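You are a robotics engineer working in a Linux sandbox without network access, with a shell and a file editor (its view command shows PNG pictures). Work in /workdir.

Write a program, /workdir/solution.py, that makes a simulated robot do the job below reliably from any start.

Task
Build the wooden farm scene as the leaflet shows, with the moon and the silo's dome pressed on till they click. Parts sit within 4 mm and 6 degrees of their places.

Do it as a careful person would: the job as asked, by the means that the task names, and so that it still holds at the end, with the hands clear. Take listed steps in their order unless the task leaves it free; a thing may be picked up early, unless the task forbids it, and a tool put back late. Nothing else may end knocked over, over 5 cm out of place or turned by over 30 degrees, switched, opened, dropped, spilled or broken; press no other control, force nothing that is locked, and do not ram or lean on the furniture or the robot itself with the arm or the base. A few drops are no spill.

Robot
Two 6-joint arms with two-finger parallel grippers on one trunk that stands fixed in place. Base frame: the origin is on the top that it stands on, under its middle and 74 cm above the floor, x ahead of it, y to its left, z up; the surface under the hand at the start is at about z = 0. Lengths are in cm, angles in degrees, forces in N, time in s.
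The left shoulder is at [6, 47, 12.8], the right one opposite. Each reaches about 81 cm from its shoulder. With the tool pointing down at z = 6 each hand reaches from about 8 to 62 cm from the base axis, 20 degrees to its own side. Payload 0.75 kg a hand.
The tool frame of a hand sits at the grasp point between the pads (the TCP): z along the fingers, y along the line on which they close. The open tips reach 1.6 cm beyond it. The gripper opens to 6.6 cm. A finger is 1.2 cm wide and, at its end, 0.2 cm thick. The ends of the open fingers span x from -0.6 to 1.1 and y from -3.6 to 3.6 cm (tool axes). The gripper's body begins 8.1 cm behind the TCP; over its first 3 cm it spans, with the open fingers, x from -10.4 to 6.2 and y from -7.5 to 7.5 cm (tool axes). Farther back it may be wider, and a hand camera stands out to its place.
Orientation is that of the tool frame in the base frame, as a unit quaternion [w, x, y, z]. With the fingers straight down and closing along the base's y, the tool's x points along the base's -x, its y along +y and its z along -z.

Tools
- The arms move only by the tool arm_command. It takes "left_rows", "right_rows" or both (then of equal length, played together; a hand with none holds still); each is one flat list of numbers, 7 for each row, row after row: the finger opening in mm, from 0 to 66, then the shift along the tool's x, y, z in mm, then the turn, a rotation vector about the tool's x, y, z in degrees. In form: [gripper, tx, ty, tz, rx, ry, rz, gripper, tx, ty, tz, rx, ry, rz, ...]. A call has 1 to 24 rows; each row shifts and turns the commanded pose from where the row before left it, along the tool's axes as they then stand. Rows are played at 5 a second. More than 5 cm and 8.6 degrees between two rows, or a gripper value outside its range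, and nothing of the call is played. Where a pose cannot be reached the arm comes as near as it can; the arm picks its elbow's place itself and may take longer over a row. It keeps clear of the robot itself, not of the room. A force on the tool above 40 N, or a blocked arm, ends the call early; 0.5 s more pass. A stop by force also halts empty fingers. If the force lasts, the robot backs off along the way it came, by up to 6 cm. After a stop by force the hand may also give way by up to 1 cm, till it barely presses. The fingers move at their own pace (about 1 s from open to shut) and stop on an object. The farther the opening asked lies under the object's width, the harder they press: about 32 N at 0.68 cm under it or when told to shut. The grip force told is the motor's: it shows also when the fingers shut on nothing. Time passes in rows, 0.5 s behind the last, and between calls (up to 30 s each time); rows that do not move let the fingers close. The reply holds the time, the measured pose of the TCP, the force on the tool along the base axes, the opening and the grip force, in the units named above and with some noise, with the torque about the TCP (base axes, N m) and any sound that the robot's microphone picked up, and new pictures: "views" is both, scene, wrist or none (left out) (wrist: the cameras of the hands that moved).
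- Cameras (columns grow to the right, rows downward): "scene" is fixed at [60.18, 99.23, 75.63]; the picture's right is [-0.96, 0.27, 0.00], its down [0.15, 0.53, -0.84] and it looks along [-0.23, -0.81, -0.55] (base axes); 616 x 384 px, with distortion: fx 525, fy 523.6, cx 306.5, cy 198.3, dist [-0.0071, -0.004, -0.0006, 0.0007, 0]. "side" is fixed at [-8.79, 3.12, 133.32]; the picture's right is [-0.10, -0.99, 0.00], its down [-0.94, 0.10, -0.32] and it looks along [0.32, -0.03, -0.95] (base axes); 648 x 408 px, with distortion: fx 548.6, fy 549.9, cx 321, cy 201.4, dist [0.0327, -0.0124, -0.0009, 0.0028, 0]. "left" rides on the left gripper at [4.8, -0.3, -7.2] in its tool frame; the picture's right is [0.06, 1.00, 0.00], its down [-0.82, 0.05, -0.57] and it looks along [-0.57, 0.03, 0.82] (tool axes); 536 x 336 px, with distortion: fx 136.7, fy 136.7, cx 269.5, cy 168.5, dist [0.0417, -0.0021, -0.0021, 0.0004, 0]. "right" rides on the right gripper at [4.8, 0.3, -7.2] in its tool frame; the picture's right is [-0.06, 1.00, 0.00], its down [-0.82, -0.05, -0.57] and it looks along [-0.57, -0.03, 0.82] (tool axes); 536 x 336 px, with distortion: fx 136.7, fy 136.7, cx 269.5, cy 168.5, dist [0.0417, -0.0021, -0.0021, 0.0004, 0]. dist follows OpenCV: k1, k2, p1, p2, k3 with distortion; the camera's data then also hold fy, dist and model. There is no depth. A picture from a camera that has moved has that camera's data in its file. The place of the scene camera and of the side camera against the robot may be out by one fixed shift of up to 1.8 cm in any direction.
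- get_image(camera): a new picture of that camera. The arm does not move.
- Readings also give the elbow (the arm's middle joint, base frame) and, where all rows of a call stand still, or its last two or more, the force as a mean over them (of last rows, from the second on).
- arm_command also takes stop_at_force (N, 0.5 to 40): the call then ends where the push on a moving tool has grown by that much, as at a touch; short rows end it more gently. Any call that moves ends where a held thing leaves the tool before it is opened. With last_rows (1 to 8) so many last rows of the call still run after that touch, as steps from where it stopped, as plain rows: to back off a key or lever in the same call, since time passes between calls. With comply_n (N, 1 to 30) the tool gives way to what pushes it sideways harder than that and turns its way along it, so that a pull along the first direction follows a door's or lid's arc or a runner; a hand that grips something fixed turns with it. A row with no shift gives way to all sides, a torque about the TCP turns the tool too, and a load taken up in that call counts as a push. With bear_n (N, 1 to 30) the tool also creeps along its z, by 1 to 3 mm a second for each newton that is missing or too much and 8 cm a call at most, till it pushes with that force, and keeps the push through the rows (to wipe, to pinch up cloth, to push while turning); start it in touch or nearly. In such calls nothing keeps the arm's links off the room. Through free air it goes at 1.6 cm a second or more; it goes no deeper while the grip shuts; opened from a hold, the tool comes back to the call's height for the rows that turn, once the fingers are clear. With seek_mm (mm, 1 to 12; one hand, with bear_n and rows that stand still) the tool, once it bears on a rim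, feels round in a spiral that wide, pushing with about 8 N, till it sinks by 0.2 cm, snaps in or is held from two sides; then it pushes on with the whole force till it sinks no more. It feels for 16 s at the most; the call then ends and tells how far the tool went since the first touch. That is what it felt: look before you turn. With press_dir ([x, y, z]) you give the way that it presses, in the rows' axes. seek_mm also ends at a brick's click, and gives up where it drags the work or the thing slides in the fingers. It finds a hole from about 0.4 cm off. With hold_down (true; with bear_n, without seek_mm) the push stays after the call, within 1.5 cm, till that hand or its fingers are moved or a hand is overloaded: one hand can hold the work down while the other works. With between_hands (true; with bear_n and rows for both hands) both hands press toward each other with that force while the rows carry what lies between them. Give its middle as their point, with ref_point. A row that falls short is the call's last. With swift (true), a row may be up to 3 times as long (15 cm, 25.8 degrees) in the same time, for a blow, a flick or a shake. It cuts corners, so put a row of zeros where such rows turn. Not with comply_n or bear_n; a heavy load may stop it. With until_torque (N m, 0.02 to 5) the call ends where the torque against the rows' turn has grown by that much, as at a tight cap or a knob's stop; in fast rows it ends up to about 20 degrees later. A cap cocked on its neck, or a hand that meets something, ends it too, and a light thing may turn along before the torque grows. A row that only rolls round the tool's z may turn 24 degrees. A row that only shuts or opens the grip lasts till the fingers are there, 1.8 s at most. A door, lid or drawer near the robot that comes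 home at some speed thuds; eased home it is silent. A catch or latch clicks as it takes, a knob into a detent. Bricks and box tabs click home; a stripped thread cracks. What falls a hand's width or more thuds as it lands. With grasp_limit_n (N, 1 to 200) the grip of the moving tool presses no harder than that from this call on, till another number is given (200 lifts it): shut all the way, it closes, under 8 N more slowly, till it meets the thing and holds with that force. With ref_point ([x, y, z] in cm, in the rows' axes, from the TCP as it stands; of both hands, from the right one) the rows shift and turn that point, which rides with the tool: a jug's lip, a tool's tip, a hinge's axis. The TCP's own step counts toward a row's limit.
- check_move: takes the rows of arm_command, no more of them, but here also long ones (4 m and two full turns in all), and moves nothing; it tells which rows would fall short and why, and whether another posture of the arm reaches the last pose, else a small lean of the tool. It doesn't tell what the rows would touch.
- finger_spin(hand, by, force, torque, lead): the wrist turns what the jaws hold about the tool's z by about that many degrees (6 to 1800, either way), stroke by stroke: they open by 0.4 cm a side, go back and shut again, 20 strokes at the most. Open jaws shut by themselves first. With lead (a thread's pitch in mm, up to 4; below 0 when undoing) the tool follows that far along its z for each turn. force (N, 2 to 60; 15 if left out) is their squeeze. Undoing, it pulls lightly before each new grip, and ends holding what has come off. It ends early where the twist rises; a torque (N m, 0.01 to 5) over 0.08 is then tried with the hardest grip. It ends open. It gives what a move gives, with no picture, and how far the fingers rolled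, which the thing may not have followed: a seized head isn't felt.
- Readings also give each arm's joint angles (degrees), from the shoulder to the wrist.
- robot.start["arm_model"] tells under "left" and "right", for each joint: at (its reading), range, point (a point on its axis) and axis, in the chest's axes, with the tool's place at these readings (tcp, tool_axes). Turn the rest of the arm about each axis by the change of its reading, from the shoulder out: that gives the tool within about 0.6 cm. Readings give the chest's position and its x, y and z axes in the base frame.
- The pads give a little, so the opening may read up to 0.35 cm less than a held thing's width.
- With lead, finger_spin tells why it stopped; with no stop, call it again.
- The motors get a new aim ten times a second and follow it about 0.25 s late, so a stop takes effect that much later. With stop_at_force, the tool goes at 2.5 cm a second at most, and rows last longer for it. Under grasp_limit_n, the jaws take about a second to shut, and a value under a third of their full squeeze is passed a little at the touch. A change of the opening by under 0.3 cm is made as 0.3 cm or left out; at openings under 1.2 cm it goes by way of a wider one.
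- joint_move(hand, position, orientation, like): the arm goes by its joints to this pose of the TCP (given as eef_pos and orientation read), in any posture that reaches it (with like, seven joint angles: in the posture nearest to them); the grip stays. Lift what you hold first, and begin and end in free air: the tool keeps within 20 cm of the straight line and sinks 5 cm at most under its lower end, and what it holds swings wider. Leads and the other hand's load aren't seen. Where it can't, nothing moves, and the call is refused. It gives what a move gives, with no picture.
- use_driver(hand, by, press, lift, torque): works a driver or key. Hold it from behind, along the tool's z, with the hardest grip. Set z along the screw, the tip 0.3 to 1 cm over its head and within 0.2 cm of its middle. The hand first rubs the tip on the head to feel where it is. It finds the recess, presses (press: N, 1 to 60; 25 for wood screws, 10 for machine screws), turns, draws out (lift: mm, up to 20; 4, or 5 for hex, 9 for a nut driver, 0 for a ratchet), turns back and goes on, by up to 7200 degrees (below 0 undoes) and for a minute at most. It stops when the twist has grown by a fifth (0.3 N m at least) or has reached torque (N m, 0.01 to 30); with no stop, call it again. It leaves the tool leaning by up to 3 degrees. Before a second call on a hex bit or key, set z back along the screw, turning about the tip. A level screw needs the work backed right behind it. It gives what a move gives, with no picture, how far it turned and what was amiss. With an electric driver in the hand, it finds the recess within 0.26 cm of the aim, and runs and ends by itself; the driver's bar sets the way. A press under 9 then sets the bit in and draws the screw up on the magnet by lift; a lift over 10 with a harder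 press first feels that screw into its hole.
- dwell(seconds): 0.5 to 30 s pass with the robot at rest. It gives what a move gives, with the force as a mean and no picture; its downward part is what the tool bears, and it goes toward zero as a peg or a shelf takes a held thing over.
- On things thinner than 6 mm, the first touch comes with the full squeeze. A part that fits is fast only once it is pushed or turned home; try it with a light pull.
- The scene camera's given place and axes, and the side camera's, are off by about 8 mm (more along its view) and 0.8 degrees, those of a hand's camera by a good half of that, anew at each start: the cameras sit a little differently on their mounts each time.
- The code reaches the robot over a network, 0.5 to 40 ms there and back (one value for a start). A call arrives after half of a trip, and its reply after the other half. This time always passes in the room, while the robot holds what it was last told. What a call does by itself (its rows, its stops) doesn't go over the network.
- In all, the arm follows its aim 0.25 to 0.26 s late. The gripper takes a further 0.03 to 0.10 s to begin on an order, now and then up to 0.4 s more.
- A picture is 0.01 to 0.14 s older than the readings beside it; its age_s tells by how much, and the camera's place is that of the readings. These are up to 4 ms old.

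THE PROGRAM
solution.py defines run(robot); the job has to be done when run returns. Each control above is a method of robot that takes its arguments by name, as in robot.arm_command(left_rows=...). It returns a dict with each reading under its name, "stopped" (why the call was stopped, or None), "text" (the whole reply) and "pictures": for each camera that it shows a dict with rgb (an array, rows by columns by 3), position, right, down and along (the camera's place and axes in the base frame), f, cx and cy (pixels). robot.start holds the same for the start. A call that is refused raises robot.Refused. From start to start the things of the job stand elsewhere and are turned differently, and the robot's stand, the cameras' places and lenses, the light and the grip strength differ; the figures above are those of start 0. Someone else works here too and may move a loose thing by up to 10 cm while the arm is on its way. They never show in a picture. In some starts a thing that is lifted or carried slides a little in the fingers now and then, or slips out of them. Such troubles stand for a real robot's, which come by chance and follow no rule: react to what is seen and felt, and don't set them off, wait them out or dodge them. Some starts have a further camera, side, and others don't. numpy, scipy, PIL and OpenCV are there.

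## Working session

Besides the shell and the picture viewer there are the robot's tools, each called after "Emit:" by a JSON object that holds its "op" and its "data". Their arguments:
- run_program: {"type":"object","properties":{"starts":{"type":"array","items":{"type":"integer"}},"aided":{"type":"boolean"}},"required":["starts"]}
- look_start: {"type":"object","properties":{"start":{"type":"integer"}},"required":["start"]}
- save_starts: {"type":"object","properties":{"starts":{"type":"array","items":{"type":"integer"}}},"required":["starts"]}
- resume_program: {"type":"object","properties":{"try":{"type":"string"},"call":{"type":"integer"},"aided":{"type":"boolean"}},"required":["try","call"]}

Start 0 reads:
time_s: 0.0
left_eef_pos: [34.16, 8.55, 22.37]
left_orientation: [-0.004, 0.003, 1.0, 0.008]
left_ft_force: [0.1, -1.5, 0.9]
left_ft_torque: [0.03, 0.03, 0.01]
left_gripper_width: 6.6
left_grip_force: 0.0
left_joint angles: [53.8, 25.9, 0.0, 54.1, -0.1, 101.0, 53.4]
left_elbow: [16.9, 32.08, 37.22]
right_eef_pos: [31.53, -15.85, 22.42]
right_orientation: [-0.004, -0.002, 1.0, -0.007]
right_ft_force: [1.1, 0.0, 0.8]
right_ft_torque: [0.04, -0.01, 0.0]
right_gripper_width: 6.6
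right_grip_force: 0.2
right_joint angles: [50.7, 9.1, 0.0, 79.2, 0.0, 92.7, 50.4]
right_elbow: [12.71, -38.79, 41.52]
chest position: [0.0, 0.01, 12.82]
chest axes: [[1.0, 0.0, 0.0], [0.0, 1.0, 0.0], [0.0, 0.0, 1.0]]
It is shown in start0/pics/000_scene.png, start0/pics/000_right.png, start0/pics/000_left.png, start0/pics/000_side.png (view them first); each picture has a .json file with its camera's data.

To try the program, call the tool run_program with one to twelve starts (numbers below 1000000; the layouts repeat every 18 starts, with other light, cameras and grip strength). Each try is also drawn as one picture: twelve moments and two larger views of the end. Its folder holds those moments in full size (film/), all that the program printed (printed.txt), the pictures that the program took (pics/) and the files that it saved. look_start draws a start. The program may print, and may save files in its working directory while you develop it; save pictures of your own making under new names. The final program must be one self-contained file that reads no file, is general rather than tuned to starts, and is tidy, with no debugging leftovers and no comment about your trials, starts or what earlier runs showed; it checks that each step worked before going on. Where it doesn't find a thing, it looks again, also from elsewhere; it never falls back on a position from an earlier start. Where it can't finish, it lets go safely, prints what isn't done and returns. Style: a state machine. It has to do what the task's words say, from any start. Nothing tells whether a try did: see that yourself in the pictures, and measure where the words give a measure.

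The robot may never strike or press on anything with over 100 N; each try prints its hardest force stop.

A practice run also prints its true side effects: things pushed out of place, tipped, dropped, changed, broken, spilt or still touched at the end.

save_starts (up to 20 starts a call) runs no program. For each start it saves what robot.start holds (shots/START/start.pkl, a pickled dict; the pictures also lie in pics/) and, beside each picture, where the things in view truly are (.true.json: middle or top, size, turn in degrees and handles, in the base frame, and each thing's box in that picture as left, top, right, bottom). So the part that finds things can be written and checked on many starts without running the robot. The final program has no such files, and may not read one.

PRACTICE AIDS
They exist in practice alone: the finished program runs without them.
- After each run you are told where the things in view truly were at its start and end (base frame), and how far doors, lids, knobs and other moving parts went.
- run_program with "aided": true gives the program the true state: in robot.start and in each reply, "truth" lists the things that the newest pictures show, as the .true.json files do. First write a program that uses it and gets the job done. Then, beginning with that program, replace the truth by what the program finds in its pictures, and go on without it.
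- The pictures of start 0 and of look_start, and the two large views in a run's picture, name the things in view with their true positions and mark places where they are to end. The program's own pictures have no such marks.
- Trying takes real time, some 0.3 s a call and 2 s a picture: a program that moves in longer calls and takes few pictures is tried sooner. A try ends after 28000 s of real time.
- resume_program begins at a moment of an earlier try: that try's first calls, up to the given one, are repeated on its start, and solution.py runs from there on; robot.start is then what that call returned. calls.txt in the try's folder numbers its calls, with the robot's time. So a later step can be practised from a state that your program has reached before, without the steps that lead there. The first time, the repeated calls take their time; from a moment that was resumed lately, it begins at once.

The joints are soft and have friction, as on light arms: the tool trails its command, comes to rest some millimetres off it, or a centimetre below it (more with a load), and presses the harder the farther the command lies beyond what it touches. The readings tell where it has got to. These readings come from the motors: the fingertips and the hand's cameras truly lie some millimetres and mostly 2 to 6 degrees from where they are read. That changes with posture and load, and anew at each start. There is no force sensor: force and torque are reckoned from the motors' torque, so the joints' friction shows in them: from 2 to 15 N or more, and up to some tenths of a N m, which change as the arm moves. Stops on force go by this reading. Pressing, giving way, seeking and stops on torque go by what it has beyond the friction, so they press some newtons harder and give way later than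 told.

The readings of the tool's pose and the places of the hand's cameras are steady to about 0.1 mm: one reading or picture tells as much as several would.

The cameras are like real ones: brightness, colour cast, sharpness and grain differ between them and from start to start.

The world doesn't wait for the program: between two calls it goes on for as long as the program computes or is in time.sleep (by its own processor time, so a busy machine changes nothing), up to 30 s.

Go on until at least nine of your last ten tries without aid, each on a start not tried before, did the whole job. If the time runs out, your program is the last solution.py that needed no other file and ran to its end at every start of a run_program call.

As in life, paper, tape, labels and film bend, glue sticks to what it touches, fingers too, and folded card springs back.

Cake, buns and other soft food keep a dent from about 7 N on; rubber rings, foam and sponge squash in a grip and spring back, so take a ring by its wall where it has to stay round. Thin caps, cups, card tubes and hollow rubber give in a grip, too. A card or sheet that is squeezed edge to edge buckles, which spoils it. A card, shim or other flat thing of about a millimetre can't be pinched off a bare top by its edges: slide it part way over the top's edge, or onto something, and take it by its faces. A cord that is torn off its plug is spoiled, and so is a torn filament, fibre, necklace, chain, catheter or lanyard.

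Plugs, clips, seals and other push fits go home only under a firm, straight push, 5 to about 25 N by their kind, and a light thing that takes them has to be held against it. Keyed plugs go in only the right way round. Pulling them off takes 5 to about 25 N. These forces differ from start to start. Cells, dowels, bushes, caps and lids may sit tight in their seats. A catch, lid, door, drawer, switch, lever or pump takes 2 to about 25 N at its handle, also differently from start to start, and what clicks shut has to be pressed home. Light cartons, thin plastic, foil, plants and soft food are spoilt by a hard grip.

```bash
cd /workdir; ls -laR . | head -50; for f in start0/pics/*.json; do echo $f; cat $f; echo; done; nproc; free -g; python3 -c "import cv2, scipy, numpy; print(cv2.__version__, scipy.__version__, numpy.__version__)"; pip list 2>/dev/null
```

```text
.:
total 16
drwxr-xr-x  4 agent agent 4096 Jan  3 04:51 .
drwxr-xr-x 22 root  root  4096 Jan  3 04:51 ..
drwxr-xr-x  2 agent agent 4096 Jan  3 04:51 pics
drwxr-xr-x  3 agent agent 4096 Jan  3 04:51 start0

./pics:
total 8
drwxr-xr-x 2 agent agent 4096 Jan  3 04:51 .
drwxr-xr-x 4 agent agent 4096 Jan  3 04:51 ..

./start0:
total 12
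drwxr-xr-x 3 agent agent 4096 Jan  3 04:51 .
drwxr-xr-x 4 agent agent 4096 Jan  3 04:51 ..
drwxr-xr-x 2 agent agent 4096 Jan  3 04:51 pics

./start0/pics:
total 1212
drwxr-xr-x 2 agent agent   4096 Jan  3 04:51 .
drwxr-xr-x 3 agent agent   4096 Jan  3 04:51 ..
-rw-r--r-- 1 agent agent    272 Jan  1  1970 000_left.json
-rw-r--r-- 1 agent agent 252344 Jan  1  1970 000_left.png
-rw-r--r-- 1 agent agent    277 Jan  1  1970 000_right.json
-rw-r--r-- 1 agent agent 290930 Jan  1  1970 000_right.png
-rw-r--r-- 1 agent agent    274 Jan  1  1970 000_scene.json
-rw-r--r-- 1 agent agent 325962 Jan  1  1970 000_scene.png
-rw-r--r-- 1 agent agent    274 Jan  1  1970 000_side.json
-rw-r--r-- 1 agent agent 339228 Jan  1  1970 000_side.png
start0/pics/000_left.json
{"position": [29.48, 8.3, 29.72], "right": [-0.0538, 0.9984, 0.0168], "down": [0.8221, 0.0347, 0.5684], "along": [0.5669, 0.0445, -0.8226], "f": 136.7, "cx": 269.5, "cy": 168.5, "fy": 136.7, "dist": [0.0417, -0.0021, -0.0021, 0.0004, 0], "model": "radial", "age_s": 0.084}
start0/pics/000_right.json
{"position": [26.88, -15.43, 29.57], "right": [0.0563, 0.9984, -0.0135], "down": [0.8216, -0.0387, 0.5688], "along": [0.5673, -0.0432, -0.8223], "f": 136.7, "cx": 269.5, "cy": 168.5, "fy": 136.7, "dist": [0.0417, -0.0021, -0.0021, 0.0004, 0], "model": "radial", "age_s": 0.085}
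start0/pics/000_scene.json
{"position": [60.18, 99.23, 75.63], "right": [-0.9624, 0.2716, 0.0], "down": [0.1485, 0.5261, -0.8374], "along": [-0.2274, -0.8059, -0.5467], "f": 525.0, "cx": 306.5, "cy": 198.3, "fy": 523.6, "dist": [-0.0071, -0.004, -0.0006, 0.0007, 0], "model": "radial", "age_s": 0.091}
start0/pics/000_side.json
{"position": [-8.79, 3.12, 133.32], "right": [-0.1044, -0.9945, 0.0], "down": [-0.9426, 0.0989, -0.319], "along": [0.3173, -0.0333, -0.9477], "f": 548.6, "cx": 321.0, "cy": 201.4, "fy": 549.9, "dist": [0.0327, -0.0124, -0.0009, 0.0028, 0], "model": "radial", "age_s": 0.095}
2
               total        used        free      shared  buff/cache   available
Mem:               3           0           3           0           0           3
Swap:              0           0           0
4.12.0 1.16.1 2.3.5
```

View /workdir/start0/pics/000_scene.png

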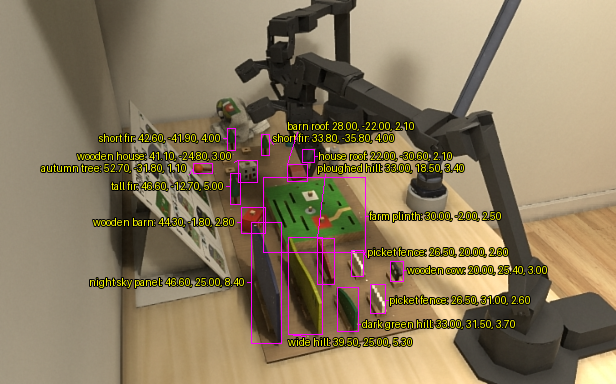

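View /workdir/start0/pics/000_side.png

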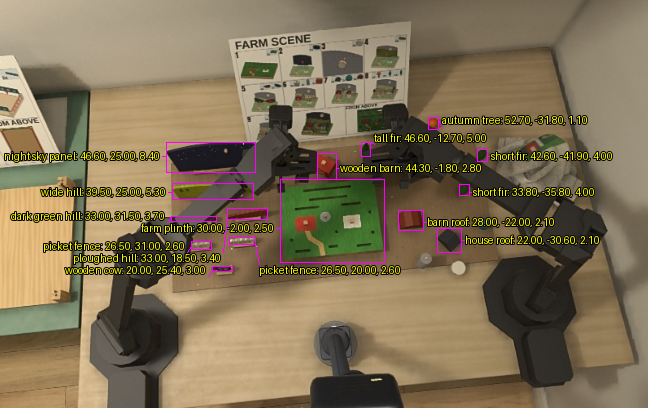

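View /workdir/start0/pics/000_left.png

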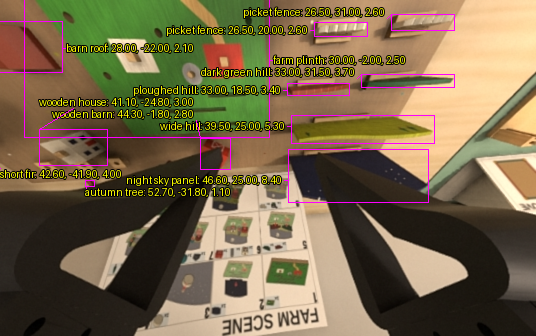

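View /workdir/start0/pics/000_right.png

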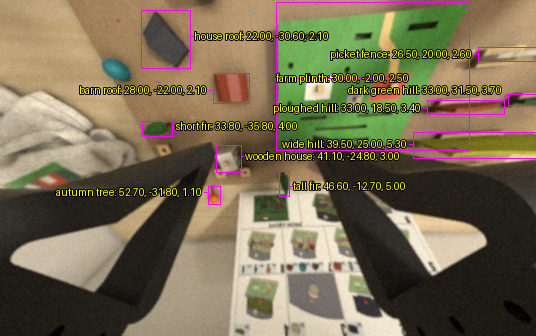

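Emit:
{"op": "save_starts", "data": {"starts": [0,1,2,3,4,5,6,7,8,9,10,11,12,13,14,15,16,17]}}

```text
shots/0: start.pkl, pics/000_scene.true.json, pics/000_right.true.json, pics/000_left.true.json, pics/000_side.true.json
shots/1: start.pkl, pics/000_scene.true.json, pics/000_right.true.json, pics/000_left.true.json, pics/000_side.true.json
shots/2: start.pkl, pics/000_scene.true.json, pics/000_right.true.json, pics/000_left.true.json, pics/000_side.true.json
shots/3: start.pkl, pics/000_scene.true.json, pics/000_right.true.json, pics/000_left.true.json, pics/000_side.true.json
shots/4: start.pkl, pics/000_scene.true.json, pics/000_right.true.json, pics/000_left.true.json, pics/000_side.true.json
shots/5: start.pkl, pics/000_scene.true.json, pics/000_right.true.json, pics/000_left.true.json, pics/000_side.true.json
shots/6: start.pkl, pics/000_scene.true.json, pics/000_right.true.json, pics/000_left.true.json, pics/000_side.true.json
shots/7: start.pkl, pics/000_scene.true.json, pics/000_right.true.json, pics/000_left.true.json, pics/000_side.true.json
shots/8: start.pkl, pics/000_scene.true.json, pics/000_right.true.json, pics/000_left.true.json, pics/000_side.true.json
shots/9: start.pkl, pics/000_scene.true.json, pics/000_right.true.json, pics/000_left.true.json, pics/000_side.true.json
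shots/10: start.pkl, pics/000_scene.true.json, pics/000_right.true.json, pics/000_left.true.json, pics/000_side.true.json
shots/11: start.pkl, pics/000_scene.true.json, pics/000_right.true.json, pics/000_left.true.json, pics/000_side.true.json
shots/12: start.pkl, pics/000_scene.true.json, pics/000_right.true.json, pics/000_left.true.json, pics/000_side.true.json
shots/13: start.pkl, pics/000_scene.true.json, pics/000_right.true.json, pics/000_left.true.json, pics/000_side.true.json
shots/14: start.pkl, pics/000_scene.true.json, pics/000_right.true.json, pics/000_left.true.json, pics/000_side.true.json
shots/15: start.pkl, pics/000_scene.true.json, pics/000_right.true.json, pics/000_left.true.json, pics/000_side.true.json
shots/16: start.pkl, pics/000_scene.true.json, pics/000_right.true.json, pics/000_left.true.json, pics/000_side.true.json
shots/17: start.pkl, pics/000_scene.true.json, pics/000_right.true.json, pics/000_left.true.json, pics/000_side.true.json
```

```bash
cd /workdir; ls -la shots/0 shots/0/pics; cat shots/0/pics/000_side.true.json; echo; python3 -c "
import pickle
d=pickle.load(open('shots/0/start.pkl','rb'))
for k,v in d.items():
    if k=='pictures':
        for c,p in v.items(): print(c,{a:(b if a!='rgb' else b.shape) for a,b in p.items()})
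    else: print(k,':',v)
"
```

```text
shots/0:
total 2544
drwxr-xr-x  3 agent agent    4096 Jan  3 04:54 .
drwxr-xr-x 20 agent agent    4096 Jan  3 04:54 ..
drwxr-xr-x  2 agent agent    4096 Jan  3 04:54 pics
-rw-r--r--  1 agent agent 2588851 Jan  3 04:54 start.pkl

shots/0/pics:
total 1208
drwxr-xr-x 2 agent agent   4096 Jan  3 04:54 .
drwxr-xr-x 3 agent agent   4096 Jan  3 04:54 ..
-rw-r--r-- 1 agent agent    272 Jan  1  1970 000_left.json
-rw-r--r-- 1 agent agent 243807 Jan  1  1970 000_left.png
-rw-r--r-- 1 agent agent   2460 Jan  1  1970 000_left.true.json
-rw-r--r-- 1 agent agent    277 Jan  1  1970 000_right.json
-rw-r--r-- 1 agent agent 292453 Jan  1  1970 000_right.png
-rw-r--r-- 1 agent agent   2438 Jan  1  1970 000_right.true.json
-rw-r--r-- 1 agent agent    274 Jan  1  1970 000_scene.json
-rw-r--r-- 1 agent agent 316456 Jan  1  1970 000_scene.png
-rw-r--r-- 1 agent agent   2591 Jan  1  1970 000_scene.true.json
-rw-r--r-- 1 agent agent    274 Jan  1  1970 000_side.json
-rw-r--r-- 1 agent agent 333492 Jan  1  1970 000_side.png
-rw-r--r-- 1 agent agent   2562 Jan  1  1970 000_side.true.json
{"time_s": 0.0, "things": [{"name": "farm plinth", "centre": [30.0, -2.0, 2.5], "size": [24.0, 18.4, 3.7], "yaw": -90.0, "tilt": 0, "foot_top_z": [0.6, 4.3], "box": [280, 179, 384, 262]}, {"name": "night sky panel", "centre": [46.6, 25.0, 8.4], "size": [21.0, 15.5, 1.3], "yaw": -90.0, "tilt": 90, "foot_top_z": [0.6, 16.1], "box": [166, 142, 255, 172]}, {"name": "wide hill", "centre": [39.5, 25.0, 5.3], "size": [21.0, 0.6, 9.4], "yaw": -90.0, "tilt": 0, "foot_top_z": [0.6, 10.0], "box": [172, 183, 253, 199]}, {"name": "dark green hill", "centre": [33.0, 31.5, 3.7], "size": [10.0, 0.6, 6.1], "yaw": -90.0, "tilt": 0, "foot_top_z": [0.6, 6.7], "box": [171, 216, 216, 221]}, {"name":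 "ploughed hill", "centre": [33.0, 18.5, 3.4], "size": [10.0, 0.6, 5.5], "yaw": -90.0, "tilt": 0, "foot_top_z": [0.6, 6.1], "box": [227, 208, 267, 219]}, {"name": "picket fence", "centre": [26.5, 31.0, 2.6], "size": [6.0, 0.6, 4.0], "yaw": -90.0, "tilt": 0, "foot_top_z": [0.6, 4.6], "box": [191, 241, 211, 249]}, {"name": "picket fence", "centre": [26.5, 20.0, 2.6], "size": [6.0, 0.6, 4.0], "yaw": -90.0, "tilt": 0, "foot_top_z": [0.6, 4.6], "box": [229, 237, 255, 244]}, {"name": "wooden cow", "centre": [20.0, 25.4, 3.0], "size": [4.3, 0.6, 4.7], "yaw": -90.0, "tilt": 0, "foot_top_z": [0.6, 5.3], "box": [212, 266, 232, 271]}, {"name": "tall fir", "centre": [46.6, -12.7, 5.0], "size": [2.3, 2.3, 8.8], "yaw": 48.0, "tilt": 0, "foot_top_z": [0.6, 9.4], "box": [361, 142, 370, 156]}, {"name": "short fir", "centre": [42.6, -41.9, 4.0], "size": [2.3, 2.3, 6.8], "yaw": 111.0, "tilt": 0, "foot_top_z": [0.6, 7.4], "box": [477, 149, 487, 161]}, {"name": "short fir", "centre": [33.8, -35.8, 4.0], "size": [2.3, 2.3, 6.8], "yaw": 10.0, "tilt": 0, "foot_top_z": [0.6, 7.4], "box": [459, 184, 469, 195]}, {"name": "autumn tree", "centre": [52.7, -31.8, 1.1], "size": [2.8, 2.8, 5.4], "yaw": 115.0, "tilt": 76, "foot_top_z": [-1.4, 3.5], "box": [428, 117, 438, 129]}, {"name": "wooden barn", "centre": [44.3, -1.8, 2.8], "size": [5.0, 3.6, 4.4], "yaw": -126.0, "tilt": 0, "foot_top_z": [0.6, 5.0], "box": [317, 153, 336, 179]}, {"name": "barn roof", "centre": [28.0, -22.0, 2.1], "size": [5.6, 4.0, 2.9], "yaw": -90.0, "tilt": 0, "foot_top_z": [0.6, 3.5], "box": [398, 210, 423, 230]}, {"name": "wooden house", "centre": [41.1, -24.8, 3.0], "size": [4.2, 3.2, 4.8], "yaw": -169.0, "tilt": 0, "foot_top_z": [0.6, 5.4]}, {"name": "house roof", "centre": [22.0, -30.6, 2.1], "size": [4.8, 3.6, 2.9], "yaw":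 -144.0, "tilt": 0, "foot_top_z": [0.6, 3.5], "box": [437, 228, 461, 252]}]}
stopped : None
text : time_s: 0.0
left_eef_pos: [34.16, 8.55, 22.37]
left_orientation: [-0.004, 0.003, 1.0, 0.008]
left_ft_force: [0.1, -1.5, 0.9]
left_ft_torque: [0.03, 0.03, 0.01]
left_gripper_width: 6.6
left_grip_force: 0.0
left_joint angles: [53.8, 25.9, 0.0, 54.1, -0.1, 101.0, 53.4]
left_elbow: [16.9, 32.08, 37.22]
right_eef_pos: [31.53, -15.85, 22.42]
right_orientation: [-0.004, -0.002, 1.0, -0.007]
right_ft_force: [1.1, 0.0, 0.8]
right_ft_torque: [0.04, -0.01, 0.0]
right_gripper_width: 6.6
right_grip_force: 0.2
right_joint angles: [50.7, 9.1, 0.0, 79.2, 0.0, 92.7, 50.4]
right_elbow: [12.71, -38.79, 41.52]
chest position: [0.0, 0.01, 12.82]
chest axes: [[1.0, 0.0, 0.0], [0.0, 1.0, 0.0], [0.0, 0.0, 1.0]]
time_s : 0.0
left_eef_pos : [34.16, 8.55, 22.37]
left_orientation : [-0.004, 0.003, 1.0, 0.008]
left_ft_force : [0.1, -1.5, 0.9]
left_ft_torque : [0.03, 0.03, 0.01]
left_gripper_width : 6.6
left_grip_force : 0.0
left_joint angles : [53.8, 25.9, 0.0, 54.1, -0.1, 101.0, 53.4]
left_elbow : [16.9, 32.08, 37.22]
right_eef_pos : [31.53, -15.85, 22.42]
right_orientation : [-0.004, -0.002, 1.0, -0.007]
right_ft_force : [1.1, 0.0, 0.8]
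right_ft_torque : [0.04, -0.01, 0.0]
right_gripper_width : 6.6
right_grip_force : 0.2
right_joint angles : [50.7, 9.1, 0.0, 79.2, 0.0, 92.7, 50.4]
right_elbow : [12.71, -38.79, 41.52]
chest position : [0.0, 0.01, 12.82]
chest axes : [[1.0, 0.0, 0.0], [0.0, 1.0, 0.0], [0.0, 0.0, 1.0]]
scene {'position': array([60.18, 99.23, 75.63]), 'right': array([-0.9624,  0.2716,  0.    ]), 'down': array([ 0.1485,  0.5261, -0.8374]), 'along': array([-0.2274, -0.8059, -0.5467]), 'f': 525.0, 'cx': 306.5, 'cy': 198.3, 'fy': 523.6, 'dist': array([-0.0071, -0.004 , -0.0006,  0.0007,  0.    ]), 'model': 'radial', 'age_s': 0.091, 'rgb': (384, 616, 3)}
right {'position': array([ 26.88, -15.43,  29.57]), 'right': array([ 0.0563,  0.9984, -0.0135]), 'down': array([ 0.8216, -0.0387,  0.5688]), 'along': array([ 0.5673, -0.0432, -0.8223]), 'f': 136.7, 'cx': 269.5, 'cy': 168.5, 'fy': 136.7, 'dist': array([ 0.0417, -0.0021, -0.0021,  0.0004,  0.    ]), 'model': 'radial', 'age_s': 0.085, 'rgb': (336, 536, 3)}
left {'position': array([29.48,  8.3 , 29.72]), 'right': array([-0.0538,  0.9984,  0.0168]), 'down': array([0.8221, 0.0347, 0.5684]), 'along': array([ 0.5669,  0.0445, -0.8226]), 'f': 136.7, 'cx': 269.5, 'cy': 168.5, 'fy': 136.7, 'dist': array([ 0.0417, -0.0021, -0.0021,  0.0004,  0.    ]), 'model': 'radial', 'age_s': 0.084, 'rgb': (336, 536, 3)}
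side {'position': array([ -8.79,   3.12, 133.32]), 'right': array([-0.1044, -0.9945,  0.    ]), 'down': array([-0.9426,  0.0989, -0.319 ]), 'along': array([ 0.3173, -0.0333, -0.9477]), 'f': 548.6, 'cx': 321.0, 'cy': 201.4, 'fy': 549.9, 'dist': array([ 0.0327, -0.0124, -0.0009,  0.0028,  0.    ]), 'model': 'radial', 'age_s': 0.095, 'rgb': (408, 648, 3)}
arm_model : {'left': {'at': [53.81, 25.94, 0.0, 54.14, -0.06, 100.99, 53.43], 'range': [[-175.0, 175.0], [-104.0, 70.0], [0.0, 0.0], [2.0, 178.0], [-175.0, 175.0], [-105.0, 126.0], [-175.0, 175.0]], 'point': [[6.0, 47.0, -4.8], [6.0, 47.0, 0.0], [6.0, 47.0, 0.0], [16.91, 32.09, 24.37], [28.55, 16.19, 27.82], [34.36, 8.24, 29.54], [34.26, 8.4, 19.07]], 'axis': [[0.0, 0.0, -1.0], [0.807, 0.5905, 0.0], [0.0, 0.0, 0.0], [0.807, 0.5905, 0.0], [-0.5817, 0.795, -0.1722], [0.8069, 0.5907, 0.0011], [0.0103, -0.0159, 0.9998]], 'slides': [False, False, False, False, False, False, False], 'tcp': [34.17, 8.55, 9.57], 'tool_axes': [[-0.9999, 0.0055, 0.0095], [0.0056, 0.9999, 0.0158], [-0.0095, 0.0159, -0.9998]]}, 'right': {'at': [50.69, 9.11, 0.0, 79.16, -0.05, 92.7, 50.4], 'range': [[-175.0, 175.0], [-104.0, 70.0], [0.0, 0.0], [2.0, 178.0], [-175.0, 175.0], [-105.0, 126.0], [-175.0, 175.0]], 'point': [[6.0, -47.0, -4.8], [6.0, -47.0, 0.0], [6.0, -47.0, 0.0], [12.73, -38.78, 28.68], [25.4, -23.31, 29.29], [31.73, -15.58, 29.59], [31.63, -15.72, 19.12]], 'axis': [[0.0, 0.0, 1.0], [-0.7737, 0.6336, 0.0], [0.0, 0.0, 0.0], [-0.7737, 0.6336, 0.0], [0.6333, 0.7733, 0.0303], [-0.7737, 0.6336, -0.0009], [-0.01, -0.0136, -0.9999]], 'slides': [False, False, False, False, False, False, False], 'tcp': [31.54, -15.85, 9.62], 'tool_axes': [[-0.9999, -0.0041, 0.0093], [-0.0043, 0.9999, -0.0136], [-0.0093, -0.0136, -0.9999]]}}
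```

```bash
cd /workdir; python3 -c "
import json,glob,pickle
for s in range(18):
    seen={}
    for f in sorted(glob.glob(f'shots/{s}/pics/*.true.json')):
        for t in json.load(open(f))['things']:
            seen[(t['name'],tuple(t['centre']))]=t
    d=pickle.load(open(f'shots/{s}/start.pkl','rb'))
    print('== start',s, d['left_eef_pos'], d['right_eef_pos'], {c:(p['rgb'].shape[:2],p['f'],list(p['position'])) for c,p in d['pictures'].items()}.__repr__().replace('np.float64',''))
    if s<4:
      for k,t in sorted(seen.items()):
        print('  ',t['name'],t['centre'],t['size'],t['yaw'],t['tilt'],t['foot_top_z'], {a:b for a,b in t.items() if a not in ('name','centre','size','yaw','tilt','foot_top_z','box')})
"
python3 -c "
import cv2,numpy as np
for cam in ['side','scene']:
  for k in range(3):
    ims=[cv2.resize(cv2.imread(f'/workdir/shots/{s}/pics/000_{cam}.png'),(648,408)) for s in range(k*6,k*6+6)]
    cv2.imwrite(f'/tmp/{cam}{k}.png',np.vstack([np.hstack(ims[:3]),np.hstack(ims[3:])]))
"
```

```text
== start 0 [34.16, 8.55, 22.37] [31.53, -15.85, 22.42] {'scene': ((384, 616), 525.0, [(60.18), (99.23), (75.63)]), 'right': ((336, 536), 136.7, [(26.88), (-15.43), (29.57)]), 'left': ((336, 536), 136.7, [(29.48), (8.3), (29.72)]), 'side': ((408, 648), 548.6, [(-8.79), (3.12), (133.32)])}
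   autumn tree [52.7, -31.8, 1.1] [2.8, 2.8, 5.4] 115.0 76 [-1.4, 3.5] {}
   barn roof [28.0, -22.0, 2.1] [5.6, 4.0, 2.9] -90.0 0 [0.6, 3.5] {}
   dark green hill [33.0, 31.5, 3.7] [10.0, 0.6, 6.1] -90.0 0 [0.6, 6.7] {}
   farm plinth [30.0, -2.0, 2.5] [24.0, 18.4, 3.7] -90.0 0 [0.6, 4.3] {}
   house roof [22.0, -30.6, 2.1] [4.8, 3.6, 2.9] -144.0 0 [0.6, 3.5] {}
   night sky panel [46.6, 25.0, 8.4] [21.0, 15.5, 1.3] -90.0 90 [0.6, 16.1] {}
   picket fence [26.5, 20.0, 2.6] [6.0, 0.6, 4.0] -90.0 0 [0.6, 4.6] {}
   picket fence [26.5, 31.0, 2.6] [6.0, 0.6, 4.0] -90.0 0 [0.6, 4.6] {}
   ploughed hill [33.0, 18.5, 3.4] [10.0, 0.6, 5.5] -90.0 0 [0.6, 6.1] {}
   short fir [33.8, -35.8, 4.0] [2.3, 2.3, 6.8] 10.0 0 [0.6, 7.4] {}
   short fir [42.6, -41.9, 4.0] [2.3, 2.3, 6.8] 111.0 0 [0.6, 7.4] {}
   tall fir [46.6, -12.7, 5.0] [2.3, 2.3, 8.8] 48.0 0 [0.6, 9.4] {}
   wide hill [39.5, 25.0, 5.3] [21.0, 0.6, 9.4] -90.0 0 [0.6, 10.0] {}
   wooden barn [44.3, -1.8, 2.8] [5.0, 3.6, 4.4] -126.0 0 [0.6, 5.0] {}
   wooden cow [20.0, 25.4, 3.0] [4.3, 0.6, 4.7] -90.0 0 [0.6, 5.3] {}
   wooden house [41.1, -24.8, 3.0] [4.2, 3.2, 4.8] -169.0 0 [0.6, 5.4] {}
== start 1 [32.63, 13.45, 27.07] [32.75, -13.02, 22.45] {'scene': ((384, 616), 468.6, [(40.91), (78.22), (60.56)]), 'right': ((336, 536), 136.7, [(28.1), (-12.6), (29.63)]), 'left': ((336, 536), 136.7, [(27.93), (13.18), (34.41)]), 'side': ((408, 648), 548.6, [(-0.67), (-6.19), (136.62)])}
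   autumn tree [44.2, -36.6, 3.3] [2.8, 2.8, 5.4] -132.0 0 [0.6, 6.0] {}
   barn roof [28.9, -36.5, 2.1] [5.6, 4.0, 2.9] 80.0 0 [0.6, 3.5] {}
   dark green hill [38.0, 36.5, 3.7] [10.0, 0.6, 6.1] -90.0 0 [0.6, 6.7] {}
   farm plinth [35.0, 3.0, 2.5] [24.0, 18.4, 3.7] -90.0 0 [0.6, 4.3] {}
   house roof [31.1, -28.4, 2.1] [4.8, 3.6, 2.9] 6.0 0 [0.6, 3.5] {}
   night sky panel [51.6, 30.0, 8.4] [21.0, 15.5, 1.3] -90.0 90 [0.6, 16.1] {}
   picket fence [31.5, 25.0, 2.6] [6.0, 0.6, 4.0] -90.0 0 [0.6, 4.6] {}
   picket fence [31.5, 36.0, 2.6] [6.0, 0.6, 4.0] -90.0 0 [0.6, 4.6] {}
   ploughed hill [38.0, 23.5, 3.4] [10.0, 0.6, 5.5] -90.0 0 [0.6, 6.1] {}
   short fir [42.4, -23.1, 4.0] [2.3, 2.3, 6.8] -75.0 0 [0.6, 7.4] {}
   short fir [54.8, -36.4, 4.0] [2.3, 2.3, 6.8] -83.0 0 [0.6, 7.4] {}
   tall fir [51.4, -7.1, 5.0] [2.3, 2.3, 8.8] 159.0 0 [0.6, 9.4] {}
   wide hill [44.5, 30.0, 5.3] [21.0, 0.6, 9.4] -90.0 0 [0.6, 10.0] {}
   wooden barn [37.4, -17.2, 2.8] [5.0, 3.6, 4.4] -78.0 0 [0.6, 5.0] {}
   wooden cow [25.0, 30.4, 3.0] [4.3, 0.6, 4.7] -90.0 0 [0.6, 5.3] {}
   wooden house [55.9, -30.9, 2.9] [4.2, 3.2, 4.8] 100.0 16 [0.0, 5.7] {}
== start 2 [34.36, 7.48, 22.43] [31.93, -14.88, 22.47] {'scene': ((384, 616), 390.2, [(66.23), (48.15), (82.28)]), 'right': ((336, 536), 136.7, [(27.28), (-14.45), (29.64)]), 'left': ((336, 536), 136.7, [(29.67), (7.25), (29.77)]), 'side': ((408, 648), 548.6, [(-55.24), (147.04), (144.9)])}
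   autumn tree [40.7, -30.9, 3.3] [2.8, 2.8, 5.4] -13.0 0 [0.6, 6.0] {}
   barn roof [16.2, -18.3, 1.5] [5.6, 4.0, 2.9] -118.0 0 [0.0, 2.9] {}
   dark green hill [38.0, 36.5, 3.7] [10.0, 0.6, 6.1] -90.0 0 [0.6, 6.7] {}
   farm plinth [35.0, 3.0, 2.5] [24.0, 18.4, 3.7] -90.0 0 [0.6, 4.3] {}
   house roof [33.0, -25.5, 2.1] [4.8, 3.6, 2.9] -90.0 0 [0.6, 3.5] {}
   night sky panel [51.6, 30.0, 8.4] [21.0, 15.5, 1.3] -90.0 90 [0.6, 16.1] {}
   picket fence [31.5, 25.0, 2.6] [6.0, 0.6, 4.0] -90.0 0 [0.6, 4.6] {}
   picket fence [31.5, 36.0, 2.6] [6.0, 0.6, 4.0] -90.0 0 [0.6, 4.6] {}
   ploughed hill [38.0, 23.5, 3.4] [10.0, 0.6, 5.5] -90.0 0 [0.6, 6.1] {}
   short fir [45.9, -28.9, 4.0] [2.3, 2.3, 6.8] 116.0 0 [0.6, 7.4] {}
   short fir [46.4, -24.4, 4.0] [2.3, 2.3, 6.8] 150.0 0 [0.6, 7.4] {}
   tall fir [48.5, -13.2, 5.0] [2.3, 2.3, 8.8] -15.0 0 [0.6, 9.4] {}
   wide hill [44.5, 30.0, 5.3] [21.0, 0.6, 9.4] -90.0 0 [0.6, 10.0] {}
   wooden barn [36.3, -18.7, 2.8] [5.0, 3.6, 4.4] 75.0 0 [0.6, 5.0] {}
   wooden cow [25.0, 30.4, 3.0] [4.3, 0.6, 4.7] -90.0 0 [0.6, 5.3] {}
   wooden house [40.0, -36.7, 3.0] [4.2, 3.2, 4.8] 1.0 0 [0.6, 5.4] {}
== start 3 [33.09, 11.95, 22.47] [31.9, -14.97, 22.39] {'scene': ((384, 616), 459.1, [(50.63), (75.09), (63.46)]), 'right': ((336, 536), 136.7, [(27.23), (-14.52), (29.57)]), 'left': ((336, 536), 136.7, [(28.39), (11.71), (29.79)]), 'side': ((408, 648), 548.6, [(-11.61), (-4.85), (133.32)])}
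   autumn tree [34.7, -31.0, 3.3] [2.8, 2.8, 5.4] -156.0 0 [0.6, 6.0] {}
   barn roof [31.6, -13.5, 2.1] [5.6, 4.0, 2.9] -15.0 0 [0.6, 3.5] {}
   dark green hill [38.0, 36.5, 3.7] [10.0, 0.6, 6.1] -90.0 0 [0.6, 6.7] {}
   farm plinth [35.0, 3.0, 2.5] [24.0, 18.4, 3.7] -90.0 0 [0.6, 4.3] {}
   house roof [32.3, -36.8, 2.1] [4.8, 3.6, 2.9] 81.0 0 [0.6, 3.5] {}
   night sky panel [51.6, 30.0, 8.4] [21.0, 15.5, 1.3] -90.0 90 [0.6, 16.1] {}
   picket fence [31.5, 25.0, 2.6] [6.0, 0.6, 4.0] -90.0 0 [0.6, 4.6] {}
   picket fence [31.5, 36.0, 2.6] [6.0, 0.6, 4.0] -90.0 0 [0.6, 4.6] {}
   ploughed hill [38.0, 23.5, 3.4] [10.0, 0.6, 5.5] -90.0 0 [0.6, 6.1] {}
   short fir [46.6, -34.1, 4.0] [2.3, 2.3, 6.8] 43.0 0 [0.6, 7.4] {}
   short fir [54.3, -36.2, 4.0] [2.3, 2.3, 6.8] 101.0 0 [0.6, 7.4] {}
   tall fir [50.5, -13.1, 5.0] [2.3, 2.3, 8.8] 31.0 0 [0.6, 9.4] {}
   wide hill [44.5, 30.0, 5.3] [21.0, 0.6, 9.4] -90.0 0 [0.6, 10.0] {}
   wooden barn [41.1, -13.7, 2.8] [5.0, 3.6, 4.4] 12.0 0 [0.6, 5.0] {}
   wooden cow [25.0, 30.4, 3.0] [4.3, 0.6, 4.7] -90.0 0 [0.6, 5.3] {}
   wooden house [53.6, -22.7, 3.0] [4.2, 3.2, 4.8] 105.0 0 [0.6, 5.4] {}
== start 4 [34.09, 8.67, 22.34] [36.58, -19.89, 22.48] {'scene': ((384, 616), 525.0, [(-47.86), (68.41), (81.5)]), 'right': ((336, 536), 136.7, [(31.97), (-19.51), (29.66)]), 'left': ((336, 536), 136.7, [(29.4), (8.41), (29.69)]), 'side': ((408, 648), 489.5, [(54.49), (65.94), (61.26)])}
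== start 5 [32.93, 12.6, 22.4] [31.99, -14.82, 22.41] {'scene': ((384, 616), 488.8, [(46.45), (77.84), (66.97)]), 'right': ((336, 536), 136.7, [(27.34), (-14.39), (29.61)]), 'left': ((336, 536), 136.7, [(28.22), (12.35), (29.76)]), 'side': ((408, 648), 548.6, [(-12.84), (-2.34), (137.98)])}
== start 6 [31.73, 15.42, 25.49] [32.45, -13.95, 22.4] {'scene': ((384, 616), 451.9, [(52.72), (72.17), (64.03)]), 'right': ((336, 536), 136.7, [(27.77), (-13.51), (29.61)]), 'left': ((336, 536), 136.7, [(27.25), (15.18), (32.53)]), 'side': ((408, 648), 548.6, [(-0.14), (-17.57), (133.23)])}
== start 7 [28.0, 6.83, 27.62] [26.27, -12.02, 28.12] {'scene': ((384, 616), 524.5, [(60.49), (65.53), (61.2)]), 'right': ((336, 536), 136.7, [(21.6), (-11.6), (35.27)]), 'left': ((336, 536), 136.7, [(23.29), (6.57), (34.93)]), 'side': ((408, 648), 548.6, [(-24.12), (128.25), (96.97)])}
== start 8 [32.37, 13.88, 22.44] [27.18, -9.56, 28.2] {'scene': ((384, 616), 478.8, [(65.73), (70.35), (63.44)]), 'right': ((336, 536), 136.7, [(22.53), (-9.13), (35.38)]), 'left': ((336, 536), 136.7, [(27.69), (13.66), (29.78)]), 'side': ((408, 648), 548.6, [(3.43), (81.1), (107.11)])}
== start 9 [28.78, 2.35, 26.31] [35.95, -21.15, 22.6] {'scene': ((384, 616), 436.1, [(64.64), (52.44), (79.26)]), 'right': ((336, 536), 136.7, [(31.29), (-20.76), (29.77)]), 'left': ((336, 536), 136.7, [(24.07), (2.08), (33.65)]), 'side': ((408, 648), 548.6, [(-39.24), (89.62), (131.3)])}
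== start 10 [33.06, 12.01, 22.38] [32.49, -13.72, 22.37] {'scene': ((384, 616), 496.2, [(57.62), (77.61), (65.13)]), 'right': ((336, 536), 136.7, [(27.8), (-13.29), (29.56)]), 'left': ((336, 536), 136.7, [(28.38), (11.77), (29.73)]), 'side': ((408, 648), 548.6, [(-7.4), (80.25), (107.33)])}
== start 11 [31.34, 16.17, 24.87] [33.37, -11.36, 25.38] {'scene': ((384, 616), 432.1, [(66.76), (57.18), (80.7)]), 'right': ((336, 536), 136.7, [(28.73), (-10.94), (32.58)]), 'left': ((336, 536), 136.7, [(26.63), (15.94), (32.21)]), 'side': ((408, 648), 548.6, [(-10.01), (6.35), (135.11)])}
== start 12 [33.53, 10.66, 22.38] [29.71, -19.05, 26.75] {'scene': ((384, 616), 525.0, [(10.61), (71.31), (114.32)]), 'right': ((336, 536), 136.7, [(25.04), (-18.66), (33.92)]), 'left': ((336, 536), 136.7, [(28.84), (10.41), (29.75)]), 'side': ((408, 648), 527.0, [(15.41), (8.84), (104.49)])}
== start 13 [32.76, 12.93, 22.41] [33.09, -12.04, 22.39] {'scene': ((384, 616), 525.0, [(-8.44), (60.4), (118.4)]), 'right': ((336, 536), 136.7, [(28.47), (-11.62), (29.56)]), 'left': ((336, 536), 136.7, [(28.07), (12.67), (29.74)]), 'side': ((408, 648), 448.8, [(7.11), (-43.19), (89.81)])}
== start 14 [27.83, 7.57, 27.42] [36.45, -20.24, 22.56] {'scene': ((384, 616), 444.7, [(43.83), (76.89), (64.68)]), 'right': ((336, 536), 136.7, [(31.8), (-19.83), (29.75)]), 'left': ((336, 536), 136.7, [(23.11), (7.31), (34.73)]), 'side': ((408, 648), 548.6, [(14.2), (5.75), (105.29)])}
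== start 15 [33.33, 11.44, 22.49] [32.34, -13.99, 27.57] {'scene': ((384, 616), 525.0, [(-28.14), (99.86), (135.03)]), 'right': ((336, 536), 136.7, [(27.7), (-13.56), (34.78)]), 'left': ((336, 536), 136.7, [(28.63), (11.21), (29.85)]), 'side': ((408, 648), 518.2, [(1.01), (-45.83), (87.29)])}
== start 16 [32.64, 13.27, 22.44] [32.13, -14.46, 22.44] {'scene': ((384, 616), 425.1, [(61.0), (60.89), (75.14)]), 'right': ((336, 536), 136.7, [(27.46), (-14.05), (29.62)]), 'left': ((336, 536), 136.7, [(27.92), (13.03), (29.78)]), 'side': ((408, 648), 548.6, [(1.16), (87.84), (97.98)])}
== start 17 [33.59, 10.58, 22.46] [31.7, -15.31, 22.53] {'scene': ((384, 616), 520.9, [(-18.38), (54.76), (62.03)]), 'right': ((336, 536), 136.7, [(27.04), (-14.92), (29.72)]), 'left': ((336, 536), 136.7, [(28.88), (10.33), (29.82)]), 'side': ((408, 648), 548.6, [(0.54), (34.81), (131.29)])}
```

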